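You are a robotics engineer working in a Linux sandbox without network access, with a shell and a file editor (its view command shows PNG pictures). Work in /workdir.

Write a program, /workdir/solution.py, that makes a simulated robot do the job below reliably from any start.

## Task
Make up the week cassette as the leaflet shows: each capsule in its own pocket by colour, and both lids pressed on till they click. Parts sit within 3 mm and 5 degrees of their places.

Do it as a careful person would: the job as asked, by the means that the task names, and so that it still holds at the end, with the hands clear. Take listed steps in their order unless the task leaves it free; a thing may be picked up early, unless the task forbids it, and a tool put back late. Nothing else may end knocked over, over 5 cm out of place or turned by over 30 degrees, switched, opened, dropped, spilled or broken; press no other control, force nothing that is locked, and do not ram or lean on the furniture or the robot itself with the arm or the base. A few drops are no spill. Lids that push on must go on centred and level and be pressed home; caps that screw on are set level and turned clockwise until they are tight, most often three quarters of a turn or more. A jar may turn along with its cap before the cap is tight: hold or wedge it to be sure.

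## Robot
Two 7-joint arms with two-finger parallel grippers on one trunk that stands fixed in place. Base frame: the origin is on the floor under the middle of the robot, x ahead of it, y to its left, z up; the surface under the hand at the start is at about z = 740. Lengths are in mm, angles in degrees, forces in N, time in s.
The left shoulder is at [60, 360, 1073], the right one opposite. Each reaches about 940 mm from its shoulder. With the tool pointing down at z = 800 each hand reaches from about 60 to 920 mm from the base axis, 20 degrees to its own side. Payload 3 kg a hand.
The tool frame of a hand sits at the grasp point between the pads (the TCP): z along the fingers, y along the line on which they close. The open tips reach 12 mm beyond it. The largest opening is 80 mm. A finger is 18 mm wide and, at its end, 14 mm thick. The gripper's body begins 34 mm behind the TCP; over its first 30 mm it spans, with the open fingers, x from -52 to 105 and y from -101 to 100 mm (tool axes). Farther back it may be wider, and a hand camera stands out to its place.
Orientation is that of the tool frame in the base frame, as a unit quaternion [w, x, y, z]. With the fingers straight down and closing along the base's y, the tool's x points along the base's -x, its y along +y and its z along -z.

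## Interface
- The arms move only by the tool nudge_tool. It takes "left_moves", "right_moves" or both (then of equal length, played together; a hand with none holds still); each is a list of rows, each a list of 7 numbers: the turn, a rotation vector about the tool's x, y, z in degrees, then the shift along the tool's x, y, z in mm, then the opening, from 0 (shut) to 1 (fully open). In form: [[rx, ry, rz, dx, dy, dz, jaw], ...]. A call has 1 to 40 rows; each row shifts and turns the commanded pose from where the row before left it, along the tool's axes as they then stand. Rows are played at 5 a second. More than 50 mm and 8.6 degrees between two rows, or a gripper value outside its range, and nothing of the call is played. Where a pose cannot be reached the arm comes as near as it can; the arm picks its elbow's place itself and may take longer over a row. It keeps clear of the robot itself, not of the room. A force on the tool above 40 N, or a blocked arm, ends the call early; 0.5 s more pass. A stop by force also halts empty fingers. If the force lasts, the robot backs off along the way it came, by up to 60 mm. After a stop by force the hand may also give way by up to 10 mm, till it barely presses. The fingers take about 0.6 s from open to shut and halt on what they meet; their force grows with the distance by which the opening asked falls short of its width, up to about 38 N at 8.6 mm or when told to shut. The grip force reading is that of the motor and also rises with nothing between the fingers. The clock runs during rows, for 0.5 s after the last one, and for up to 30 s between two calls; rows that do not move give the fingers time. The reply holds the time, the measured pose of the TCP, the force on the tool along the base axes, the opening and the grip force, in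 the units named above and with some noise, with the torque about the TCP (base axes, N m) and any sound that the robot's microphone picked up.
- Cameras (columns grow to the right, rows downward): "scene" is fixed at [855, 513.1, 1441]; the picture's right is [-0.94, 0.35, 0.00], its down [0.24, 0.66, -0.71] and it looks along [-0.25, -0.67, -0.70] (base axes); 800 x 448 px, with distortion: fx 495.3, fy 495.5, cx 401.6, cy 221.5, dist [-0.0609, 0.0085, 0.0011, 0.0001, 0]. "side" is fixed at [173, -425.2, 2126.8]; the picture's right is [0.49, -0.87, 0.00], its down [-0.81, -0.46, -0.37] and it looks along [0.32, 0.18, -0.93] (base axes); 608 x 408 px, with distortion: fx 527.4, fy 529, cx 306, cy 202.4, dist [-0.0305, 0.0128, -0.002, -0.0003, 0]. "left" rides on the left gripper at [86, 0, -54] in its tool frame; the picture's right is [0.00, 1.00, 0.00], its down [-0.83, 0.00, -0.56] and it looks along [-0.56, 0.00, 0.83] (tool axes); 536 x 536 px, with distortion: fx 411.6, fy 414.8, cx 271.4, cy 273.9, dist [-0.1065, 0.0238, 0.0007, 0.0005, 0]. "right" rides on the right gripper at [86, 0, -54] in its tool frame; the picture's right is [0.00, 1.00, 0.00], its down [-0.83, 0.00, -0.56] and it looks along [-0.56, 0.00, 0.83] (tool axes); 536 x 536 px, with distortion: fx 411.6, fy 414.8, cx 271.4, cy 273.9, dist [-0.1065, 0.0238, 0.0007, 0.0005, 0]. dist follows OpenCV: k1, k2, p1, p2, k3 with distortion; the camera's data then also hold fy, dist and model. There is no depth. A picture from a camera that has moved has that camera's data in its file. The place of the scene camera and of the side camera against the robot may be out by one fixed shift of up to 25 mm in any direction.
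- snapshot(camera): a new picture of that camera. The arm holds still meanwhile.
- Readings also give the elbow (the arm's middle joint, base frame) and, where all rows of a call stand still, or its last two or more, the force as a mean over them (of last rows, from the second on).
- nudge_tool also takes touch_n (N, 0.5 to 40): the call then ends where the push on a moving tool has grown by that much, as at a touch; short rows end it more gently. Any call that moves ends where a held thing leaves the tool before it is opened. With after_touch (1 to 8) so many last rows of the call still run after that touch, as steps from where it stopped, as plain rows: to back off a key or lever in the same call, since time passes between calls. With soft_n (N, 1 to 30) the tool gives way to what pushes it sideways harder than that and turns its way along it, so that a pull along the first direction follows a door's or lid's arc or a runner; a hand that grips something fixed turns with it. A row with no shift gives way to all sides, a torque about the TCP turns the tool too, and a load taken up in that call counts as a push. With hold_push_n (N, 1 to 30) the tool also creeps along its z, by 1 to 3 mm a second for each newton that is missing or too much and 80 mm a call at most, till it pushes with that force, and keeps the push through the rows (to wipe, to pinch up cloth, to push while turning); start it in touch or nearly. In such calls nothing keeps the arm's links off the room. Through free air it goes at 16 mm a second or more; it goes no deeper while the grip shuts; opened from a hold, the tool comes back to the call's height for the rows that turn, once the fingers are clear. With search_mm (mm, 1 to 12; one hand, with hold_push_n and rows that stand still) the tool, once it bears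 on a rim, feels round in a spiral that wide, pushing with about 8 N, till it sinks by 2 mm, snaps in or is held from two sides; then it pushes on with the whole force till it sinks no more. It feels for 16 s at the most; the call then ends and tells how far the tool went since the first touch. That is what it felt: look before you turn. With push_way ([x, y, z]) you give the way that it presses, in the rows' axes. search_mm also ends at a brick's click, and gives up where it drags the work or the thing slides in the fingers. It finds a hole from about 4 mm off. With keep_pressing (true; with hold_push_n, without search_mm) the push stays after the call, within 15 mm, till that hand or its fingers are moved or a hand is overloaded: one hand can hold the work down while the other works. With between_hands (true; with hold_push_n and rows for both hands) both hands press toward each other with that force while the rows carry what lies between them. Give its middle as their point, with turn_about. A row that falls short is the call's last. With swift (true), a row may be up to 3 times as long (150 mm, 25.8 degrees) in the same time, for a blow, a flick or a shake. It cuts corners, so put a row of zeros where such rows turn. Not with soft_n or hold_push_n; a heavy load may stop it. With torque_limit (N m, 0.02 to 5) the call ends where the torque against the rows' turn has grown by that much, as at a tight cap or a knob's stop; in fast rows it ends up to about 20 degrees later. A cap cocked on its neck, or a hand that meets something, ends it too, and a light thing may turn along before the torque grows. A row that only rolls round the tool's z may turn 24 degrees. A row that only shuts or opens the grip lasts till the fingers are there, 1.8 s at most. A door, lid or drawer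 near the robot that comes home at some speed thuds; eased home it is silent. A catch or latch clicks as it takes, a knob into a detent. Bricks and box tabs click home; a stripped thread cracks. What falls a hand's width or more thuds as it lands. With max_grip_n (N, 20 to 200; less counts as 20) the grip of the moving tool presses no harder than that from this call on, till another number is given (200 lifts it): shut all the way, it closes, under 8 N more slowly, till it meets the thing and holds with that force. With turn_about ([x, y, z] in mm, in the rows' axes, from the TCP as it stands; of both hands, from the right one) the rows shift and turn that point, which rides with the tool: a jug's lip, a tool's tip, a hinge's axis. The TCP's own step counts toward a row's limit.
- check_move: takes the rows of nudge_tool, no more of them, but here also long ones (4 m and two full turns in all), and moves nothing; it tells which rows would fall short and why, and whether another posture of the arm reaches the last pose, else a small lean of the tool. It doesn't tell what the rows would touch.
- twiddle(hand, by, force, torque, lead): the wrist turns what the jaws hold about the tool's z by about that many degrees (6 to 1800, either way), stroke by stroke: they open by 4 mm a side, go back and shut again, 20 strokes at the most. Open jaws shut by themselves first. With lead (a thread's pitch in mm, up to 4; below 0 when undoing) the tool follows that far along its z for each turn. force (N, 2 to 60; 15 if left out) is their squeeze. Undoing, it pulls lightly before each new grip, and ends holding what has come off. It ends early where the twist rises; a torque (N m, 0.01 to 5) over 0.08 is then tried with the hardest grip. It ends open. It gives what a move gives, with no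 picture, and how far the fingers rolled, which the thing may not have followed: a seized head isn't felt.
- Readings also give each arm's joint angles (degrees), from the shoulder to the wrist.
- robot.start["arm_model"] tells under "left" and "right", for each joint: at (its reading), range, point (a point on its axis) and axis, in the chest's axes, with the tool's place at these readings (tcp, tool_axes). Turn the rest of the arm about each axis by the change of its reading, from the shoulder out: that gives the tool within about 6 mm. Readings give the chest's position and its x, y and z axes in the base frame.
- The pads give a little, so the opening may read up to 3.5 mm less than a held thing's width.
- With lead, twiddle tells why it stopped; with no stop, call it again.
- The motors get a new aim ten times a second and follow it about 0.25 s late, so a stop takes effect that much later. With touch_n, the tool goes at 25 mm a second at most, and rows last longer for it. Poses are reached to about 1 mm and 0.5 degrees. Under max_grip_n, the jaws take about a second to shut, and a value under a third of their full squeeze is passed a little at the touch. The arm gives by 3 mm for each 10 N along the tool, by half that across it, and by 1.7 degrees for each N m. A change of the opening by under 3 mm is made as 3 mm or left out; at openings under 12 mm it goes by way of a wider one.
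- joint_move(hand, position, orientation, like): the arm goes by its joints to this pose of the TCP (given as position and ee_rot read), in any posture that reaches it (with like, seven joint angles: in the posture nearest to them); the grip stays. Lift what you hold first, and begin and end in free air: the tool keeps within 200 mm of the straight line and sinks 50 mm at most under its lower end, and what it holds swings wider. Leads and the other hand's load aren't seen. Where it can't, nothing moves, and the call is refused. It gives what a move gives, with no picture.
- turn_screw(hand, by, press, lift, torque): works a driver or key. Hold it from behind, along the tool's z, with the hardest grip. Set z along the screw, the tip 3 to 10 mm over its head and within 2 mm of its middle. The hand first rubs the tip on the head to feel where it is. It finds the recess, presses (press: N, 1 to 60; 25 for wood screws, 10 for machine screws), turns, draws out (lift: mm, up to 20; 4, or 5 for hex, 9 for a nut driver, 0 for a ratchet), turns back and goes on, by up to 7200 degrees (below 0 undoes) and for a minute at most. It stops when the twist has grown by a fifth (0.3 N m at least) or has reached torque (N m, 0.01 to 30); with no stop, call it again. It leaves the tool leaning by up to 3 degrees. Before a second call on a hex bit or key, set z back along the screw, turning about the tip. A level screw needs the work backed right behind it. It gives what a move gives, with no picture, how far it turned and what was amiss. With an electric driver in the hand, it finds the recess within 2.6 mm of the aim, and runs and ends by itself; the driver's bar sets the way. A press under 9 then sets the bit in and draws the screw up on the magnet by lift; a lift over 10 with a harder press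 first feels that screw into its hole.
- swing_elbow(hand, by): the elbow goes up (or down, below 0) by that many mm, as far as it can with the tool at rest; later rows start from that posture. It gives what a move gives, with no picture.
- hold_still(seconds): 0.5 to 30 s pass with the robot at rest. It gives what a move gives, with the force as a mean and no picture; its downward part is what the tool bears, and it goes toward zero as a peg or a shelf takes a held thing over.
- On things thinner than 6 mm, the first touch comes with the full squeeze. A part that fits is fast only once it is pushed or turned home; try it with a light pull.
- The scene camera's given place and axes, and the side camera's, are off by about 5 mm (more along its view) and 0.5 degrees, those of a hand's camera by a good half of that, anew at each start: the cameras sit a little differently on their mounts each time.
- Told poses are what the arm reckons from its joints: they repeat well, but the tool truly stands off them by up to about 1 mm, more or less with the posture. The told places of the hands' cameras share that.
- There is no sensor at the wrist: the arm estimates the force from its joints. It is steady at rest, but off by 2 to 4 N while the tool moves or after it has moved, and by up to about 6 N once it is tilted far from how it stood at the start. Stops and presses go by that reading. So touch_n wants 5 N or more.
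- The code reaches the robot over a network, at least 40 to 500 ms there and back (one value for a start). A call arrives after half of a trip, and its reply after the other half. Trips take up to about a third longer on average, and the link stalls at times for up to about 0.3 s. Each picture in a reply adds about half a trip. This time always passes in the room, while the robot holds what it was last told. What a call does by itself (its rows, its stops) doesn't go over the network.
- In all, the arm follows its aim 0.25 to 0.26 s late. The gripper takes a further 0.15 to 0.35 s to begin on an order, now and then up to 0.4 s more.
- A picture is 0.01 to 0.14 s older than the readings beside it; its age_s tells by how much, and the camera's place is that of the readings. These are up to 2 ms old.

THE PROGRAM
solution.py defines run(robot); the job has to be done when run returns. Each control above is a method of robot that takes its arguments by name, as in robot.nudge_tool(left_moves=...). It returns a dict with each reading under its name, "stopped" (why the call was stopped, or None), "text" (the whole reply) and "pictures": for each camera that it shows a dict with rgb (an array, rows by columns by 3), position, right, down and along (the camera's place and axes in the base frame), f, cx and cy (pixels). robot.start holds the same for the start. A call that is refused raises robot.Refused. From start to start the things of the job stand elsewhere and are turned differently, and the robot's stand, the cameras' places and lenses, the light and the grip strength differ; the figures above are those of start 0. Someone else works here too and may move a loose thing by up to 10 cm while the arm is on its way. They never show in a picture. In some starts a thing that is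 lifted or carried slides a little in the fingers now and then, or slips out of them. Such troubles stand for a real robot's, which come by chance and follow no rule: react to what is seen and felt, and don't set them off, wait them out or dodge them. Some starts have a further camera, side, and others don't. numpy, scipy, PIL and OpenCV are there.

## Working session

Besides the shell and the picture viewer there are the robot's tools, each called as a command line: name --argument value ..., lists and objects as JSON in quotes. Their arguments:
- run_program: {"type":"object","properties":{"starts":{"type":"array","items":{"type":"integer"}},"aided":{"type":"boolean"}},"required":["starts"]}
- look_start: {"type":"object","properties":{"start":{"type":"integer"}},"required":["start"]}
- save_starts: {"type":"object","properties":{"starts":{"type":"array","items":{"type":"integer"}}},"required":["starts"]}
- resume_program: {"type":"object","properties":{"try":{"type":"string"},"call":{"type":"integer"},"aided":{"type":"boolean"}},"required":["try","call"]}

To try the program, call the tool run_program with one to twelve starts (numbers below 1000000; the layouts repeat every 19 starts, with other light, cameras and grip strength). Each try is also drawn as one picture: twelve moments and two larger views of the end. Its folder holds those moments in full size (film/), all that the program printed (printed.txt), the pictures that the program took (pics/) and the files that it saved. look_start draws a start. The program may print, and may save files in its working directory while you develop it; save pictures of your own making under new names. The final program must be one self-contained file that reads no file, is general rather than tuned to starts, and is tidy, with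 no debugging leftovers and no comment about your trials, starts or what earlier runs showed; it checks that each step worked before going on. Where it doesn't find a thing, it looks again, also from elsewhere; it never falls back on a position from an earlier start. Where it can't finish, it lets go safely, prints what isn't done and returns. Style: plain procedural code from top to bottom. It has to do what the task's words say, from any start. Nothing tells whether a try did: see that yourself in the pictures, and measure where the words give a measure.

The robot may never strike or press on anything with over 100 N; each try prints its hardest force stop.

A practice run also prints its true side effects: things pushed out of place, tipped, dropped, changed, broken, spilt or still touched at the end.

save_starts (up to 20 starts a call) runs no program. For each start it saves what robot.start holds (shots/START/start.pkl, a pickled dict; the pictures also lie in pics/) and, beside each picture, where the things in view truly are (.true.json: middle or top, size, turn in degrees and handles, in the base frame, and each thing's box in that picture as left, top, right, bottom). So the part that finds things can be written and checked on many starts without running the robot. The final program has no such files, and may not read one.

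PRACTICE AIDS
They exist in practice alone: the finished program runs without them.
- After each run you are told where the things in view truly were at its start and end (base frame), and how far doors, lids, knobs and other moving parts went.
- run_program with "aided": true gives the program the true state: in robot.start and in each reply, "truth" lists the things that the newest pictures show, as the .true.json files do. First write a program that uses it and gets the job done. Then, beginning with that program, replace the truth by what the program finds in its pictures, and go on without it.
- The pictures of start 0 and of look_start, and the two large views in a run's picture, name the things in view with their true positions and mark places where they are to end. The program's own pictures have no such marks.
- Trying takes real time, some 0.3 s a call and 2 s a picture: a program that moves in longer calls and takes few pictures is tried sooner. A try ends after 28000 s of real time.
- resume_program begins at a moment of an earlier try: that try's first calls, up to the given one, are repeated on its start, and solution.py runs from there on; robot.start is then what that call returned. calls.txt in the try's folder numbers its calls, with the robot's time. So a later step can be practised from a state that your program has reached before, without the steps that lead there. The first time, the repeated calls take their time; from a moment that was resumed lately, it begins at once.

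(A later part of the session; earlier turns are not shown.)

View /workdir/tmp/o.png

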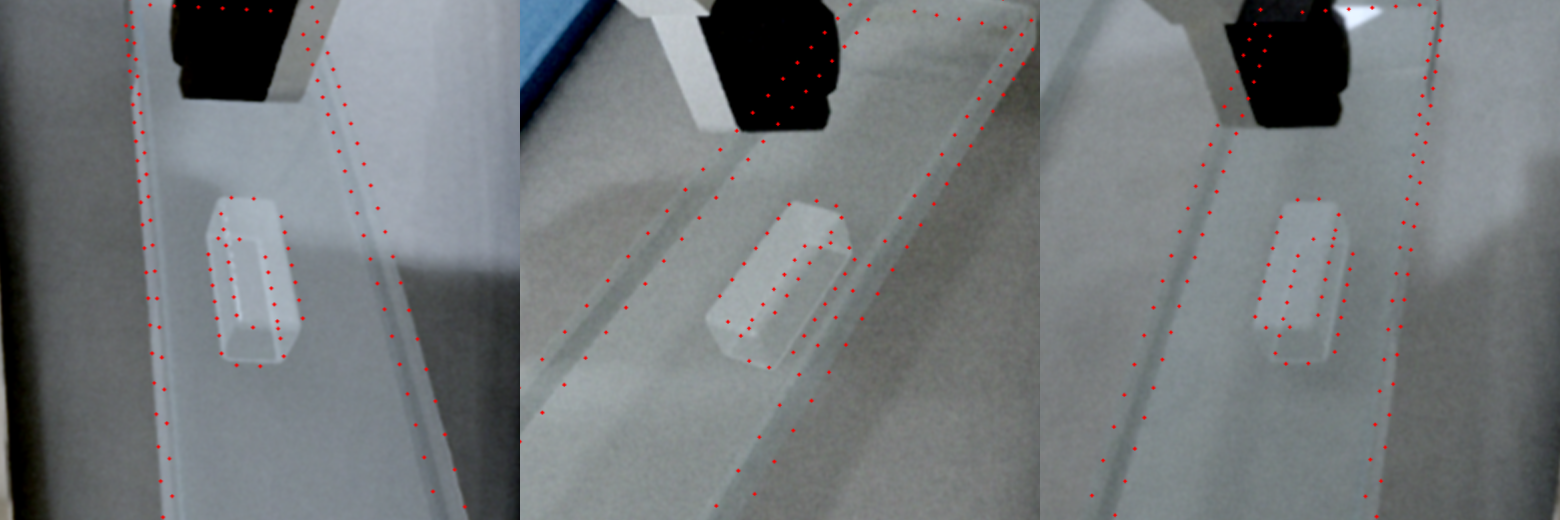

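```bash
cd /workdir; wc -l src/*.py; cat src/a_head.py src/b_geom.py src/c_view.py
```

```text
   37 src/a_head.py
   59 src/b_geom.py
  141 src/c_view.py
  112 src/d_models.py
  329 src/e_search.py
  183 src/f_arms.py
  165 src/g_survey.py
  248 src/h_parts.py
  353 src/i_caps.py
   49 src/j_run.py
   38 src/z_debug.py
 1714 total
"""Make up the week cassette as the leaflet shows: strips, morning capsules, evening capsules, lids.

Lengths are in mm, angles in degrees, and a pose is a 4 x 4 matrix.  The frame of the cassette, the mat, a strip
or a lid lies in the middle of its top, with z up and x along it, away from the tab.  The frame of a capsule lies
in its middle, with x along it.  The frame of a hand lies at the grasp point, with z up the fingers, y along the
line on which they close and the camera on the side of -x.
"""
import cv2
import numpy as np
from scipy.spatial.transform import Rotation

TABLE = 740.0
WORK_AREA = (300, 950, -760, 480)
UP = np.array([0.0, 0.0, 1.0])

CASSETTE, STRIP, LID, HANDLE, MAT, SHEET = (96, 62), (80, 19), (83, 21.7), (16, 6), (140, 135), (210, 148.5)  # half sizes
CASSETTE_HEIGHT, STRIP_HEIGHT, LID_HEIGHT, HANDLE_HEIGHT = 14.0, 18.0, 7.5, 11.9
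RIM_HEIGHT, RIM_WIDTH, MAT_FLOOR = 8.0, 4.0, 4.0
CAPSULE_RADIUS, CAPSULE_CORE = 4.7, 7.9
STRIP_SEAT, LID_SEAT, CAPSULE_SEAT = 10.0, 2.0, -6.0  # height of each over the top of what takes it
FLOORS = (4, 0, 8, 14, 24)  # heights on which a loose strip or lid may rest: tray, table, rim, cassette, strips
ROWS = {"morning": 30.0, "evening": -30.0}
POCKETS = 22.0 * np.arange(-3, 4)
DRAWING_SCALE, DRAWING_PLACE = 0.718, 126.0  # the picture from above, right of the sheet's middle

HUES = {"red": 6, "evening": 132, "green": 242, "morning": 280}  # as angles in the plane of log(R / G) and log(B / G)
CONTRAST_AXES = np.array([(0.25, 1, -0.5), (0.25, 0, 1), (0.25, -1, -0.5)])  # shade counts less than hue

TOOL_AXES = np.diag([-1.0, 1.0, -1.0, 1.0])
SIDES = {"left": 1, "right": -1}
FINGER_TIP, FINGER_WIDTH, FINGER_THICKNESS = 12.4, 18.0, 14.0
HAND_HULL = np.array([(x, side * y, 34.0) for x, y in ((32, 101), (-32, 101), (-105, 35), (52, 30)) for side in (1, -1)]
                     + [(x, y, -12.0) for x in (9, -9) for y in (30, -30)])
GRIP_FORCE = 20
RESTING_JOINTS = (10, -5, 0, 130, 0, 55, 0)  # of the left arm
TURN_COSTS = (0, 0.7, 2.5, 16, 18, 16, 12)  # of taking a capsule with the hand turned from it by 0, 15, ... 90 degrees


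# ---------------------------------------------------------------- poses

def pose(position=(0, 0, 0), yaw=0.0, lean=(0, 0)):
    """A pose turned by yaw about the vertical and then tipped by a level rotation vector."""
    matrix = np.eye(4)
    turn = Rotation.from_rotvec([lean[0], lean[1], 0], degrees=True) * Rotation.from_euler("z", yaw, degrees=True)
    matrix[:3, :3] = turn.as_matrix()
    matrix[:3, 3] = position
    return matrix


def lean_of(frame):
    axis = np.cross(UP, frame[:3, 2])
    size = np.linalg.norm(axis)
    return axis[:2] / max(size, 1e-9) * np.degrees(np.arctan2(size, frame[2, 2]))


def yaw_of(frame):
    level = pose(lean=-lean_of(frame)) @ frame
    return np.degrees(np.arctan2(level[1, 0], level[0, 0]))


def wrap(angle, period=360.0):
    return (angle + period / 2) % period - period / 2


def shifted(frame, shift):
    """The frame moved along the base axes."""
    return pose(shift) @ frame


def carry(frame, points):
    return np.asarray(points, float) @ frame[:3, :3].T + frame[:3, 3]


def inverse(frame):
    return np.linalg.inv(frame)


def unit(vectors):
    return vectors / np.maximum(np.linalg.norm(vectors, axis=-1, keepdims=True), 1e-9)


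def gap(first, second):
    """Distance and angle between two poses."""
    step = inverse(first) @ second
    return np.linalg.norm(step[:3, 3]), np.degrees(Rotation.from_matrix(step[:3, :3]).magnitude())


def grid(xs, ys, zs):
    return np.stack(np.meshgrid(xs, ys, zs, indexing="ij"), -1).reshape(-1, 3).astype(float)


def box_distance(frame, half, points):
    """How far points lie outside a thing's footprint, seen from above; below zero inside it."""
    excess = np.abs(carry(inverse(pose(frame[:3, 3], yaw_of(frame))), points)[..., :2]) - half
    return np.linalg.norm(np.maximum(excess, 0), axis=-1) + np.minimum(excess.max(axis=-1), 0)


# ---------------------------------------------------------------- pictures

def camera_pose(picture):
    frame = pose(picture["position"])
    axes = np.column_stack([picture["right"], picture["down"], picture["along"]])
    frame[:3, :3] = Rotation.from_matrix(axes).as_matrix()
    return frame


def make_view(picture, hand, mount, gain=1.0):
    """A hand camera's picture with its pose and a mask of the parts that may be used."""
    rgb = cv2.GaussianBlur(np.asarray(picture["rgb"] * gain, np.float32), (0, 0), 0.6) + 4
    lens = [[picture["f"], 0, picture["cx"]], [0, picture.get("fy", picture["f"]), picture["cy"]], [0, 0, 1]]
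    return {"rgb": rgb, "hand": hand, "camera": hand @ mount, "lens": np.array(lens, float),
            "dist": np.array(picture.get("dist", np.zeros(5)), float),
            "free": np.pad(np.ones((rgb.shape[0] - 6, rgb.shape[1] - 6), np.uint8), 3)}


def project(view, points):
    local = carry(inverse(view["camera"]), points)
    depth = np.maximum(local[..., 2], 1.0)
    x, y = np.clip(local[..., 0] / depth, -3, 3), np.clip(local[..., 1] / depth, -3, 3)
    k1, k2, p1, p2, k3 = view["dist"]
    r2 = x * x + y * y
    scale = 1 + r2 * (k1 + r2 * (k2 + r2 * k3))
    bent = np.stack([x * scale + 2 * p1 * x * y + p2 * (r2 + 2 * x * x),
                     y * scale + p1 * (r2 + 2 * y * y) + 2 * p2 * x * y], -1)
    return bent * np.diag(view["lens"])[:2] + view["lens"][:2, 2]


def rays(view, pixels):
    flat = cv2.undistortPoints(np.asarray(pixels, float).reshape(-1, 1, 2), view["lens"], view["dist"]).reshape(-1, 2)
    return unit(np.column_stack([flat, np.ones(len(flat))]) @ view["camera"][:3, :3].T)


def hiding(view, *bodies):
    """The view without the parts that these convex bodies cover."""
    free = view["free"].copy()
    for corners in bodies:
        cv2.fillConvexPoly(free, cv2.convexHull(np.round(project(view, corners)).astype(np.int32)), 0)
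    return dict(view, free=free)


def hiding_fingers(view, opening):
    y = opening / 2 - 0.7
    pad = np.vstack([grid((-10, 10), (y, y + 16), (7.5, -9.5)), grid((-4, 4), (y, y + 16), -13)])
    shank = np.vstack([grid((-11, 11), (y + 7, y + 16), 5), grid((-14, 14), (y + 20, y + 45), 32)])
    return hiding(view, *[carry(view["hand"], part * (1, side, 1)) for part in (pad, shank) for side in (1, -1)])


def from_hand(view):
    """The view in the frame of the hand that took it."""
    return dict(view, hand=np.eye(4), camera=inverse(view["hand"]) @ view["camera"])


def sample(image, pixels, mode=cv2.INTER_LINEAR):
    """Values of an image at a table (rows x columns x 2) of pixel places."""
    return cv2.remap(image, pixels.astype(np.float32), None, mode)


def is_free(view, pixels):
    return sample(view["free"], pixels[None], cv2.INTER_NEAREST)[0] > 0


# ---------------------------------------------------------------- fitting outlines to edges

def line(start, end, step=4.0):
    """Rows of point and direction along a straight edge."""
    start, end = np.array(start, float), np.array(end, float)
    count = max(1, round(np.linalg.norm(end - start) / step))
    points = start + (np.arange(count)[:, None] + 0.5) / count * (end - start)
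    return np.hstack([points, np.tile(unit(end - start), (count, 1))])


def rectangle(x, y, z, half_x, half_y, corner, step=4.0):
    a, b = half_x - corner, half_y - corner
    return np.vstack([line((x - a, y + side * half_y, z), (x + a, y + side * half_y, z), step) for side in (1, -1)]
                     + [line((x + side * half_x, y - b, z), (x + side * half_x, y + b, z), step) for side in (1, -1)])


def find_edges(view, points, tangents, reach):
    """For each outline point: the pixels to the best edge within reach (mm), and how a shift in space alters that."""
    pixels = project(view, points)
    slopes = np.stack([project(view, points + 0.1 * axis) - pixels for axis in np.eye(3)], -1) / 0.1
    along = unit(np.einsum("nij,nj->ni", slopes, tangents))
    across = np.column_stack([along[:, 1], -along[:, 0]])
    slope = np.einsum("ni,nij->nj", across, slopes)
    seen = is_free(view, pixels + 2 * across) & is_free(view, pixels - 2 * across)
    span = np.clip(reach * np.linalg.norm(slope, axis=1, keepdims=True), 1.5, 30)
    widest = span[seen].max(initial=1.5)
    steps = np.arange(-widest - 1.5, widest + 1.6, 0.5)
    path = pixels[:, None] + steps[None, :, None] * across[:, None]
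    profile = sum(sample(view["rgb"], path + k * along[:, None], cv2.INTER_CUBIC) for k in (-2, -1, 0, 1, 2)) / 5
    strength = np.linalg.norm(profile[:, 4:] - profile[:, :-4], axis=2) / (np.abs(profile).mean(axis=(1, 2))[:, None] + 8)
    before, middle, after = strength[:, :-2], strength[:, 1:-1], strength[:, 2:]
    offsets = steps[3:-3] + 0.25 * (before - after) / np.minimum(before - 2 * middle + after, -1e-9)
    peaks = (middle >= before) & (middle >= after) & (middle > 0.08) & (np.abs(offsets) <= span)
    peaks &= sample(view["free"], path[:, 3:-3], cv2.INTER_NEAREST) > 0
    best = np.argmax(peaks * np.sqrt(middle) * np.exp(-np.minimum((offsets / span) ** 2, 9)), axis=1)
    return offsets[np.arange(len(points)), best], slope, seen, seen & peaks.any(axis=1)


def fit_outline(views, outline, start, spread, reaches):
    """Move a pose till its outline lies on the edges in the views.

    outline(eye) gives the edges that are seen from a camera at that place in the thing's frame; spread tells
    how far the pose may stand from the start along and about its own axes.  Returns the pose, the share of
    the visible outline that lies on an edge, and the share of the outline that is visible.
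    """
    frame, moved = start, np.zeros(6)
    stiffness = np.diag(1 / np.square(spread))
    share = shown = 0.0
    for reach in reaches:
        rows, misses, visible, total = [], [], 0, 0
        for view in views:
            edges = outline(carry(inverse(frame), view["camera"][:3, 3]))
            offset, slope, seen, found = find_edges(view, carry(frame, edges[:, :3]), edges[:, 3:] @ frame[:3, :3].T, reach)
            scale = np.linalg.norm(slope[found], axis=1)
            slope = slope[found] @ frame[:3, :3] / scale[:, None]
            rows.append(np.hstack([slope, np.radians(np.cross(edges[found, :3], slope))]))
            misses.append(offset[found] / scale)
            visible, total = visible + seen.sum(), total + len(edges)
        rows, misses = np.vstack(rows), np.concatenate(misses)
        if len(misses) < 8:
            return frame, 0.0, visible / total
        step = np.zeros(6)
        for width in np.geomspace(max(reach, 0.3), max(reach / 6, 0.3), 6):
            weights = 4 / (1 + np.square((misses - rows @ step) / width)) ** 2
            step = np.linalg.solve(rows.T * weights @ rows + stiffness, rows.T * weights @ misses - stiffness @ moved)
        change = pose(step[:3])
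        change[:3, :3] = Rotation.from_rotvec(step[3:], degrees=True).as_matrix()
        frame, moved = frame @ change, moved + step
        share, shown = np.sum(np.abs(misses - rows @ step) < 0.7) / visible, visible / total
    return frame, share, shown



def best_fit(views, outline, starts, spread, reaches):
    """The best of the fits from several starts."""
    return max((fit_outline(views, outline, start, spread, reaches) for start in starts), key=lambda fit: fit[1])
```

```bash
cd /workdir; cat src/d_models.py src/e_search.py
```

```text
# ---------------------------------------------------------------- outlines of the things

def pad_outline(opening):
    edges = []
    for side in (1, -1):
        flip = np.array([1, side, 1])
        y = opening / 2
        edges += [line(flip * (9, y + 1, 6.1), flip * (9, y + 7, 6.1), 1.0),
                  line(flip * (-9, y + 9.3, 5), flip * (-9, y + 9.3, -7), 1.0),
                  line(flip * (-9, y + 1.5, -8.55), flip * (-9, y + 8, -8.55), 1.0)]
    return np.vstack(edges)


def beside(eye, edges):
    """How far the eye stands outside each side of a rectangle."""
    outward = np.sign(edges[:, :3]) * (1 - np.abs(edges[:, 3:])) * (1, 1, 0)
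    return np.sum(outward * (eye - edges[:, :3]), axis=1)


def box_outline(eye, z, half_x, half_y, corner, depth, step=4.0):
    """The outer silhouette of a box; where one of its sides is seen broadly, that side's upper edge as well."""
    edges = rectangle(0, 0, z, half_x, half_y, corner, step)
    broad = depth * beside(eye, edges) / (eye[2] - z)
    silhouette = edges - np.outer(broad > 0, (0, 0, depth, 0, 0, 0))
    return np.vstack([silhouette[broad < 2.5], edges[broad >= 2.5]])


def seat_of(name):
    """A strip's pose in the frame of the cassette."""
    return pose((0, ROWS[name], STRIP_SEAT))


def cassette_outline(eye, seated=()):
    edges, strips = [box_outline(eye, 0, *CASSETTE, 8, CASSETTE_HEIGHT)], []
    for name, y in ROWS.items():
        if name in seated:
            seat = seat_of(name)[:3, 3]
            strips.append(strip_outline(eye - seat) + (*seat, 0, 0, 0))
        else:
            edges += [line((-78, y + side * 19.5, 0), (78, y + side * 19.5, 0)) for side in (1, -1)]
            edges += [line((-80.3, y + side * 9, 0), (-80.3, y + side * 18, 0)) for side in (1, -1)]
            edges += [line((80.3, y - 18, 0), (80.3, y + 18, 0))]
    edges = np.vstack(edges)
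    for name in seated:
        sight = edges[:, :3] + (eye - edges[:, :3]) * (STRIP_SEAT - edges[:, 2:3]) / (eye[2] - edges[:, 2:3])
        edges = edges[box_distance(seat_of(name), STRIP, sight) > 2]
    return np.vstack([edges] + strips)


def strip_outline(eye):
    return np.vstack([box_outline(eye, 0, *STRIP, 4, STRIP_SEAT)] + [rectangle(x, 0, 0, 8.4, 15.9, 4) for x in POCKETS])


def silhouette(eye, half, corner, depth, step):
    """The outer edges of a box: its upper ones on the far sides, its lower ones on the near sides."""
    edges = rectangle(0, 0, 0, *half, corner, step)
    edges[beside(eye, edges) > 0, 2] = -depth
    return edges


def lid_outline(eye):
    skirt = silhouette(eye, LID, 5, LID_HEIGHT, 3.0)
    behind = skirt[:, :3] + (eye - skirt[:, :3]) * (HANDLE_HEIGHT / 2 / eye[2])
    clear = (np.abs(behind[:, 0]) > 26) | (np.abs(behind[:, 1]) > 14)
    return np.vstack([skirt[clear]] + [rectangle(0, 0, z, *HANDLE, 1.5, 2.0) for z in (0, HANDLE_HEIGHT)])


def mat_outline(eye):
    return silhouette(eye, MAT, 16, RIM_HEIGHT, 5.0)


def capsule_outline(eye):
    ahead = unit(eye)
    side = unit(np.cross(ahead, (1, 0, 0)))
    endwise = np.cross(side, ahead)
    end = np.array([CAPSULE_CORE, 0, 0])
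    edges = [line(sign * CAPSULE_RADIUS * side - end, sign * CAPSULE_RADIUS * side + end, 1.6) for sign in (1, -1)]
    angles = np.radians(np.linspace(-80, 80, 10))[:, None]
    for sign in (1, -1):
        points = sign * (end + CAPSULE_RADIUS * (np.cos(angles) * endwise + np.sin(angles) * side))
        edges.append(np.hstack([points, np.cos(angles) * side - np.sin(angles) * endwise]))
    return np.vstack(edges)


def drawing_outline(eye):
    """The filled strips as the leaflet draws them from above."""
    edges = [rectangle(0, y, 0, *STRIP, 4) for y in ROWS.values()]
    return np.vstack(edges + [rectangle(x, y, 0, CAPSULE_RADIUS, 12.5, 3) for x in POCKETS for y in ROWS.values()])


def find_mount(pictures, told, opening):
    """The true place of a hand camera on its gripper, from where its pictures show the dark finger pads."""
    views = [make_view(picture, np.eye(4), told) for picture in pictures]
    edges = pad_outline(opening)
    light = np.mean([np.log(view["rgb"].mean(axis=2) + 8) for view in views], axis=0)
    pixels = project(views[0], edges[:, :3])
    along = unit(project(views[0], edges[:, :3] + 0.1 * edges[:, 3:]) - pixels)
    outward = np.column_stack([along[:, 1], -along[:, 0]])
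    middles = project(views[0], np.sign(edges[:, 1:2]) * (0, opening / 2 + 4, 0))
    outward *= np.sign(np.sum(outward * (pixels - middles), axis=1, keepdims=True))
    shifts = grid(np.arange(-10, 10.1, 0.5), np.arange(-10, 10.1, 0.5), np.arange(-17, 17.1, 1.0)) @ told[:3, :3].T
    contrast = []
    for part in np.array_split(shifts, 16):
        places = project(views[0], edges[None, ::2, :3] + part[:, None])
        step = sample(light, places + 2.5 * outward[::2]) - sample(light, places - 2.5 * outward[::2])
        contrast.append(np.clip(step, -0.5, 0.5).mean(axis=1))
    shift = shifts[np.argmax(np.concatenate(contrast))]
    lens = pose(told[:3, 3])
    edges[:, :3] -= told[:3, 3]
    found, share, _ = fit_outline(views, lambda eye: edges, shifted(lens, shift), [3] * 3 + [0.1] * 3, (1.0, 0.6, 0.5))
    return lens @ inverse(found) @ told, share

# ---------------------------------------------------------------- searching the table

def plane_points(area, step, z):
    x, y = np.meshgrid(np.arange(area[0], area[1], step), np.arange(area[2], area[3], step))
    return np.stack([x, y, np.full(x.shape, z)], -1)


def edge_field(views, points, faint):
    """The directions of the edges on a plane, as vectors of twice their angle, blended from all views."""
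    field, total = np.zeros(points.shape[:2] + (2,), np.float32), np.full(points.shape[:2], 1e-9, np.float32)
    for view in views:
        pixels = project(view, points)
        flat = cv2.GaussianBlur(np.log(sample(view["rgb"], pixels) + 8), (0, 0), 0.6)
        dx, dy = cv2.Sobel(flat, cv2.CV_32F, 1, 0) / 4, cv2.Sobel(flat, cv2.CV_32F, 0, 1) / 4
        xx, yy, xy = (dx * dx).sum(axis=2), (dy * dy).sum(axis=2), (dx * dy).sum(axis=2)
        weight = cv2.erode(sample(view["free"], pixels, cv2.INTER_NEAREST), np.ones((5, 5), np.uint8))
        weight = weight * (200 / np.linalg.norm(points - view["camera"][:3, 3], axis=2)) ** 6
        field += np.dstack([xx - yy, 2 * xy]) * (weight / (xx + yy + faint ** 2))[..., None]
        total += weight
    return cv2.GaussianBlur(field / total[..., None], (0, 0), 0.7)


def search(views, outline, z, area, step, turn_step, least, faint=0.2):
    """Level poses at height z at which an outline matches the edges in the views, the best first."""
    points = plane_points(area, step, z)
    field = edge_field(views, points, faint)
    edges = outline(1e5 * UP)
    edges = edges[np.abs(edges[:, 2]) < 8]
    half = int(np.linalg.norm(edges[:, :2], axis=1).max() / step) + 2
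    best, yaws = np.zeros(field.shape[:2], np.float32), np.zeros(field.shape[:2])
    for yaw in np.arange(0, 180, turn_step):
        cells = np.round(carry(pose(yaw=yaw), edges[:, :3]) / step).astype(int) + half
        doubled = 2 * (np.arctan2(edges[:, 4], edges[:, 3]) + np.radians(yaw + 90))
        score = 0
        for channel, values in enumerate((np.cos(doubled), np.sin(doubled))):
            kernel = np.zeros((2 * half + 1, 2 * half + 1), np.float32)
            np.add.at(kernel, (cells[:, 1], cells[:, 0]), values / len(edges))
            score = score + cv2.filter2D(field[..., channel], -1, kernel, borderType=cv2.BORDER_CONSTANT)
        yaws[score > best] = yaw
        best = np.maximum(best, score)
    peaks = np.argwhere((best > least) & (best == cv2.dilate(best, np.ones((9, 9), np.uint8))))
    peaks = sorted(map(tuple, peaks), key=lambda cell: -best[cell])
    return [pose(points[cell], yaws[cell]) for cell in peaks]


def colour_at(views, points):
    """The median colour at some points in space, in the view that shows them best; None if none does."""
    for view in sorted(views, key=lambda view: np.linalg.norm(view["camera"][:3, 3] - points.mean(axis=0))):
        pixels = project(view, points)
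        seen = is_free(view, pixels)
        if seen.mean() > 0.5:
            return np.median(sample(view["rgb"], pixels[seen][None])[0], axis=0)
    return None


def find_gain(pictures, mount, opening):
    """The factors that take a camera's colour cast out, from the finger pads, which are a neutral grey."""
    pads = grid(-9, np.outer((1, -1), opening / 2 + np.arange(2, 7)).ravel(), np.arange(-6, 5))
    greys = np.array([colour_at([make_view(picture, np.eye(4), mount)], pads) - 4 for picture in pictures])
    return np.median(greys.mean(axis=1, keepdims=True) / greys, axis=0)


def hue_of(colour, least=0.18):
    """The name of the nearest hue, or "grey" where the colour is not that strong."""
    red, _, blue = np.log(colour / colour[1])
    if np.hypot(red, blue) < least:
        return "grey"
    return min(HUES, key=lambda name: abs(wrap(HUES[name] - np.degrees(np.arctan2(blue, red)))))


def strip_colour(views, frame):
    """Whose colour a strip or a bay at this pose has: the morning's yellow or the evening's blue."""
    colour = colour_at(views, carry(frame, grid(POCKETS[1:] - 11, (-8, 0, 8), 0)))
    hue = None if colour is None else hue_of(colour, 0.1)
    return hue if hue in ROWS else None


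def capsule_colour(colour, ground):
    """The name of a capsule's colour; None for a colour that no capsule has."""
    hue = hue_of(colour)
    if hue == "grey":
        return "black" if np.log(colour.mean() / ground.mean()) < -0.25 else "white"
    return None if hue in ROWS else hue


def has_tab(view, strip):
    """Whether the end of a strip that lies toward -x in this frame has the tab; None where it is not seen."""
    top = colour_at([view], carry(strip, grid((-78, -77), np.arange(-12, 13, 3), 0)))
    tab, *flanks = [colour_at([view], carry(strip, grid((-86, -85, -84), y + np.arange(-2, 3), -13))) for y in (0, 13, -13)]
    if any(colour is None for colour in (top, tab, *flanks)):
        return None
    warmth = [np.log(colour[0] / colour[2]) for colour in (top, tab, np.mean(flanks, axis=0))]
    LOG('tab', np.array(warmth))  #DBG
    return abs(warmth[1] - warmth[0]) < abs(warmth[1] - warmth[2]) or (warmth[1] - warmth[2]) / (warmth[0] - warmth[2]) > 0.4


def find_cassette(views, area, seated):
    def outline(eye):
        return cassette_outline(eye, seated)

    for guess in search(views, cassette_outline, TABLE + CASSETTE_HEIGHT, area, 1.5, 3, 0.2)[:4]:
        bays = [strip_colour(views, guess @ pose((0, y, 0))) for y in ROWS.values()]
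        if set(bays) == set(ROWS):
            guess = guess if bays[0] == "morning" else guess @ pose(yaw=180)
            frame, share, _ = fit_outline(views, outline, guess, (5, 5, 1, 0.1, 0.1, 3), (5, 3, 2, 1.5))
            if share > 0.4:
                return frame
    return None


def sunk(frame, half, height):
    """How far the lowest corner of a box lies under the table's top."""
    return TABLE - carry(frame, grid((-half[0], half[0]), (-half[1], half[1]), -height))[:, 2].min()


def fit_resting(views, outline, guess, half, height):
    """Fit a strip or lid that looks like a level guess, be it flat or leaning on something.  Returns merit and pose."""
    views = [view for view in views if is_free(view, project(view, carry(guess, grid((-40, 0, 40), 0, 0)))).any()]
    best = (0.0, guess)
    for lean in [(roll, tip) for roll in (0, 12, -12, 24, -24) for tip in (0, 5, -5) if views]:
        sight = min((view["camera"][:3, 3] - guess[:3, 3] for view in views), key=np.linalg.norm)
        tipped = guess @ pose(lean=lean)
        for lift in np.array(FLOORS) + sunk(tipped, half, height):
            if abs(lift) < 9 and best[0] < 0.85:
                start = shifted(tipped, sight * lift / sight[2])
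                frame, share, _ = fit_outline(views, outline, start, (3, 3, 2, 4, 2, 3), (4, 2, 1.2, 1))
                merit = share - 0.03 * max(0, sunk(frame, half, height) - 1) - np.linalg.norm(lean_of(frame)) / 400
                best = max(best, (merit, frame), key=merit_of)
    return best


def merit_of(fit):
    return fit[0]


def fit_strip(views, guess):
    return fit_resting(views, strip_outline, guess, STRIP, STRIP_HEIGHT)


def find_strip(views, area, name):
    """The pose of a loose strip that stands on its base, on the table or on something; None if it is not seen."""
    best = (0.55, None)
    for floor in (2, 9, 16, 23):
        for guess in search(views, strip_outline, TABLE + floor + STRIP_HEIGHT, area, 1.5, 3, 0.35)[:12]:
            if best[0] < 0.8 and strip_colour(views, guess) == name:
                best = max(best, fit_strip(views, guess), key=merit_of)
    LOG('strip', name, round(best[0], 2), end=' ')  #DBG
    return best[1]


def mottling(views, strip):
    """Above zero if this face of a strip shows pockets, below zero if it is plain, zero if it is not seen."""
    marks = []
    for view in views:
        pixels = project(view, carry(strip, grid(np.arange(-66, 67, 2), 8, 0)))
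        seen = is_free(view, pixels)
        if unit(carry(inverse(strip), view["camera"][:3, 3]))[2] > 0.2 and seen.mean() > 0.5:
            shade = np.log(sample(view["rgb"], pixels[seen][None])[0].mean(axis=1))
            marks.append(np.mean(np.abs(shade[4:] - shade[:-4])) - 0.05)
    LOG('mottling', np.array(marks), end=' ')  #DBG
    return np.mean(marks) if marks else 0.0


def find_tipped_strip(views, area, name):
    """The pose of a strip that lies on its side; None if it is not seen."""
    def outline(eye):
        return box_outline(eye, 0, STRIP[0], STRIP_HEIGHT / 2, 4, 2 * STRIP[1])

    for guess in search(views, outline, TABLE + 2 + 2 * STRIP[1], area, 1.5, 3, 0.5)[:8]:
        if strip_colour(views, guess) == name:
            side, share, _ = fit_outline(views, outline, guess, (3, 3, 3, 0.5, 0.5, 3), (4, 2, 1.5))
            LOG('on side', PS(side), round(share, 2), end=' ')  #DBG
            if share > 0.7:
                faces = [side @ pose(yaw=yaw) @ pose((0, STRIP_HEIGHT / 2, -STRIP[1]), 0, (-90, 0)) for yaw in (0, 180)]
                return max(faces, key=lambda face: mottling(views, face))
    return None


def paleness(views, lid):
    """How much paler a lid's handle is than what lies around it, on the side where that is least; -1 if not grey."""
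    xs, ys, z = np.arange(-12, 13, 3), np.arange(-3, 4, 1.5), HANDLE_HEIGHT / 2
    rises, tints = [], []
    for view in views:
        eye = carry(inverse(lid), view["camera"][:3, 3])
        x, y = np.abs(eye[:2]) / eye[2] * z + HANDLE + 2.5
        parts = [grid(xs, ys, z), grid(xs, y, z), grid(xs, -y, z), grid(x, ys, z), grid(-x, ys, z)]
        pixels = [project(view, carry(lid, part)) for part in parts]
        if is_free(view, np.vstack(pixels)).all():
            core, *sides = [np.log(sample(view["rgb"], part[None])[0]) for part in pixels]
            rises.append([core.min(axis=1).mean() - side.min(axis=1).mean() for side in sides])
            tints.append(np.ptp(core, axis=1).mean())
    DBS['tint'] = np.mean(tints) if tints else 9  #DBG
    return np.mean(rises, axis=0).min() if rises and np.mean(tints) < 0.3 else -1.0


def fit_lid(views, guess):
    """A clear lid is fitted with the contrast doubled; a pale handle adds to its merit."""
    merit, lid = fit_resting([dict(view, rgb=view["rgb"] ** 2 / 100) for view in views], lid_outline, guess, LID, LID_HEIGHT)
    return merit + min(paleness(views, lid), 0.15), lid


def find_lids(views, area):
    """Merit and pose of all that looks like a lid."""
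    lids = []
    for floor in (2, 9, 16, 23):
        for guess in search(views, lid_outline, TABLE + floor + LID_HEIGHT, area, 1.5, 3, 0.2, 0.04)[:60]:
            known = any(merit > 0.9 and box_distance(lid, LID, guess[:3, 3]) < 10 for merit, lid in lids)
            if not known and paleness(views, guess) > 0.02:
                lids.append(fit_lid(views, guess))
    lids.sort(key=merit_of, reverse=True)
    return [(merit, lid) for index, (merit, lid) in enumerate(lids)
            if merit > 0.45 and all(box_distance(other, LID, lid[:3, 3]) > 10 for _, other in lids[:index])]


def hue_only(views):
    """The views with their shading taken out."""
    return [dict(view, rgb=100 * view["rgb"] / view["rgb"].mean(axis=2, keepdims=True)) for view in views]


def find_mat(views, area):
    views = hue_only(views)
    for guess in search(views, mat_outline, TABLE + RIM_HEIGHT, area, 2.0, 1.5, 0.3, 0.1)[:1]:
        frame, share, _ = fit_outline(views, mat_outline, guess, (5, 5, 0.1, 0.02, 0.02, 2), (8, 4, 2))
        if share > 0.3:
            return frame
    return None


def judge_capsule(view, frame):
    """The colour of the capsule at this pose and how well it stands out from the ground on its weakest side."""
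    rim = capsule_outline(carry(inverse(frame), view["camera"][:3, 3]))[:, :3]
    axis = np.clip(rim, -CAPSULE_CORE, CAPSULE_CORE) * (1, 0, 0)
    inner, outer = (project(view, carry(frame, axis + scale * (rim - axis))) for scale in (0.6, 1.5))
    if not is_free(view, outer).all():
        return None, 0.0
    inside, outside = (sample(view["rgb"], pixels[None])[0] for pixels in (inner, outer))
    colour = np.median(inside, axis=0)
    mottle, contrast = (np.linalg.norm(np.log(part / colour) @ CONTRAST_AXES, axis=1) for part in (inside, outside))
    contrast = contrast.reshape(4, -1)
    sides = np.concatenate([np.median(contrast[:2], axis=1), np.median(contrast[2:, 3:-3], axis=1)])
    clearness = sides.min() - max(0.1, 0.4 * sides.max(), 1.6 * np.median(mottle))
    return capsule_colour(colour, np.median(outside, axis=0)), clearness


def find_capsules(view, area, z):
    """The capsules that one view shows near height z, each with its pose and its colour."""
    found = []
    for guess in search([view], capsule_outline, z, area, 1.0, 15, 0.4)[:40]:
        frame, share, _ = fit_outline([view], capsule_outline, guess, (3, 3, 0.1, 0.01, 0.1, 15), (3, 2, 1.5))
        colour, clearness = judge_capsule(view, frame)
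        if share > 0.6 and colour and clearness > 0:
            found.append((-share * clearness, {"pose": frame, "colour": colour}))
    return apart([capsule for _, capsule in sorted(found, key=lambda pair: pair[0])])


def capsule_skew(view, frame):
    """By how much a capsule is turned from this pose: the turn at which the streaks along it line up best."""
    patch, yaws, sharpness = plane_points((-7.5, 7.6, -5, 5.1), 0.25, 0), np.arange(-10, 10.1, 0.5), []
    for yaw in yaws:
        shade = np.log(sample(view["rgb"], project(view, carry(frame @ pose(yaw=yaw), patch)), cv2.INTER_CUBIC).clip(1))
        steps = shade[2:] - shade[:-2]
        steps /= np.linalg.norm(steps, axis=2, keepdims=True) + 0.04
        sharpness.append(np.sum(steps.mean(axis=1) ** 2))
    return yaws[np.argmax(sharpness)]


def apart(capsules):
    """The capsules without those that overlap an earlier one."""
    kept = []
    for capsule in capsules:
        if all(np.linalg.norm(capsule["pose"][:2, 3] - other["pose"][:2, 3]) > 8.5 for other in kept):
            kept.append(capsule)
    return kept


def find_sheet(first, second):
    """The leaflet's plane, from two views: origin on the table, x to the reader's right, y up the sheet."""
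    sift = cv2.SIFT_create(2500)
    found = [sift.detectAndCompute(np.clip(view["rgb"].mean(axis=2), 0, 255).astype(np.uint8), view["free"])
             for view in (first, second)]
    if min(len(keys) for keys, _ in found) < 40:
        return None
    pairs = [a for a, b in cv2.BFMatcher().knnMatch(found[0][1], found[1][1], k=2) if a.distance < 0.8 * b.distance]
    if len(pairs) < 40:
        return None
    u = rays(first, [found[0][0][pair.queryIdx].pt for pair in pairs])
    v = rays(second, [found[1][0][pair.trainIdx].pt for pair in pairs])
    base, normal = second["camera"][:3, 3] - first["camera"][:3, 3], np.cross(u, v)
    depth = np.sum(np.cross(base, v) * normal, axis=1) / np.maximum(np.sum(normal * normal, axis=1), 1e-9)
    points = first["camera"][:3, 3] + depth[:, None] * u
    points = points[(np.abs(unit(normal) @ base) < 3) & (depth > 100) & (depth < 700) & (points[:, 2] > TABLE + 30)]
    if len(points) < 30:
        return None
    trios = points[np.random.default_rng(0).integers(len(points), size=(300, 3))]
    normals = np.cross(trios[:, 1] - trios[:, 0], trios[:, 2] - trios[:, 0])
    near = np.abs(np.einsum("tpi,ti->tp", points - trios[:, :1], normals)) < 2 * np.linalg.norm(normals, axis=1)[:, None]
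    points = points[near[np.argmax(near.sum(axis=1))]]
    if len(points) < 30:
        return None
    middle = points.mean(axis=0)
    facing = np.linalg.svd(points - middle, full_matrices=False)[2][2]
    facing *= np.sign(facing @ (first["camera"][:3, 3] - middle))
    right = unit(np.cross(UP, facing))
    upward = np.cross(facing, right)
    sheet = pose(middle - upward * (middle[2] - TABLE) / upward[2])
    sheet[:3, :3] = np.column_stack([right, upward, facing])
    return sheet


def read_drawing(views, sheet):
    """The middle of the sheet's foot, and the colours of both rows from the tab on, as its picture from above shows."""
    flat = []
    for view in views:
        camera = inverse(sheet) @ view["camera"]
        camera[:3, 3] /= DRAWING_SCALE
        flat.append(dict(view, camera=camera))
    for guess in search(flat, drawing_outline, 0, (-480, 480, 0, 420), 1.5, 180, 0.5)[:1]:
        plan = {}
        for name, y in ROWS.items():
            row = guess @ pose((0, y, 0))
            ground = colour_at(flat, carry(row, grid(POCKETS[1:] - 11, (-8, 0, 8), 0)))
            colours = [colour_at(flat, carry(row, grid(x + np.arange(-1, 2), np.arange(-8, 9, 2), 0))) for x in POCKETS]
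            if strip_colour(flat, row) != name or any(colour is None for colour in colours):
                return None
            plan[name] = [capsule_colour(colour, ground) for colour in colours]
        if all(None not in row for row in plan.values()):
            return sheet @ pose((guess[0, 3] * DRAWING_SCALE - DRAWING_PLACE, 0, 0)), plan
    return None
```

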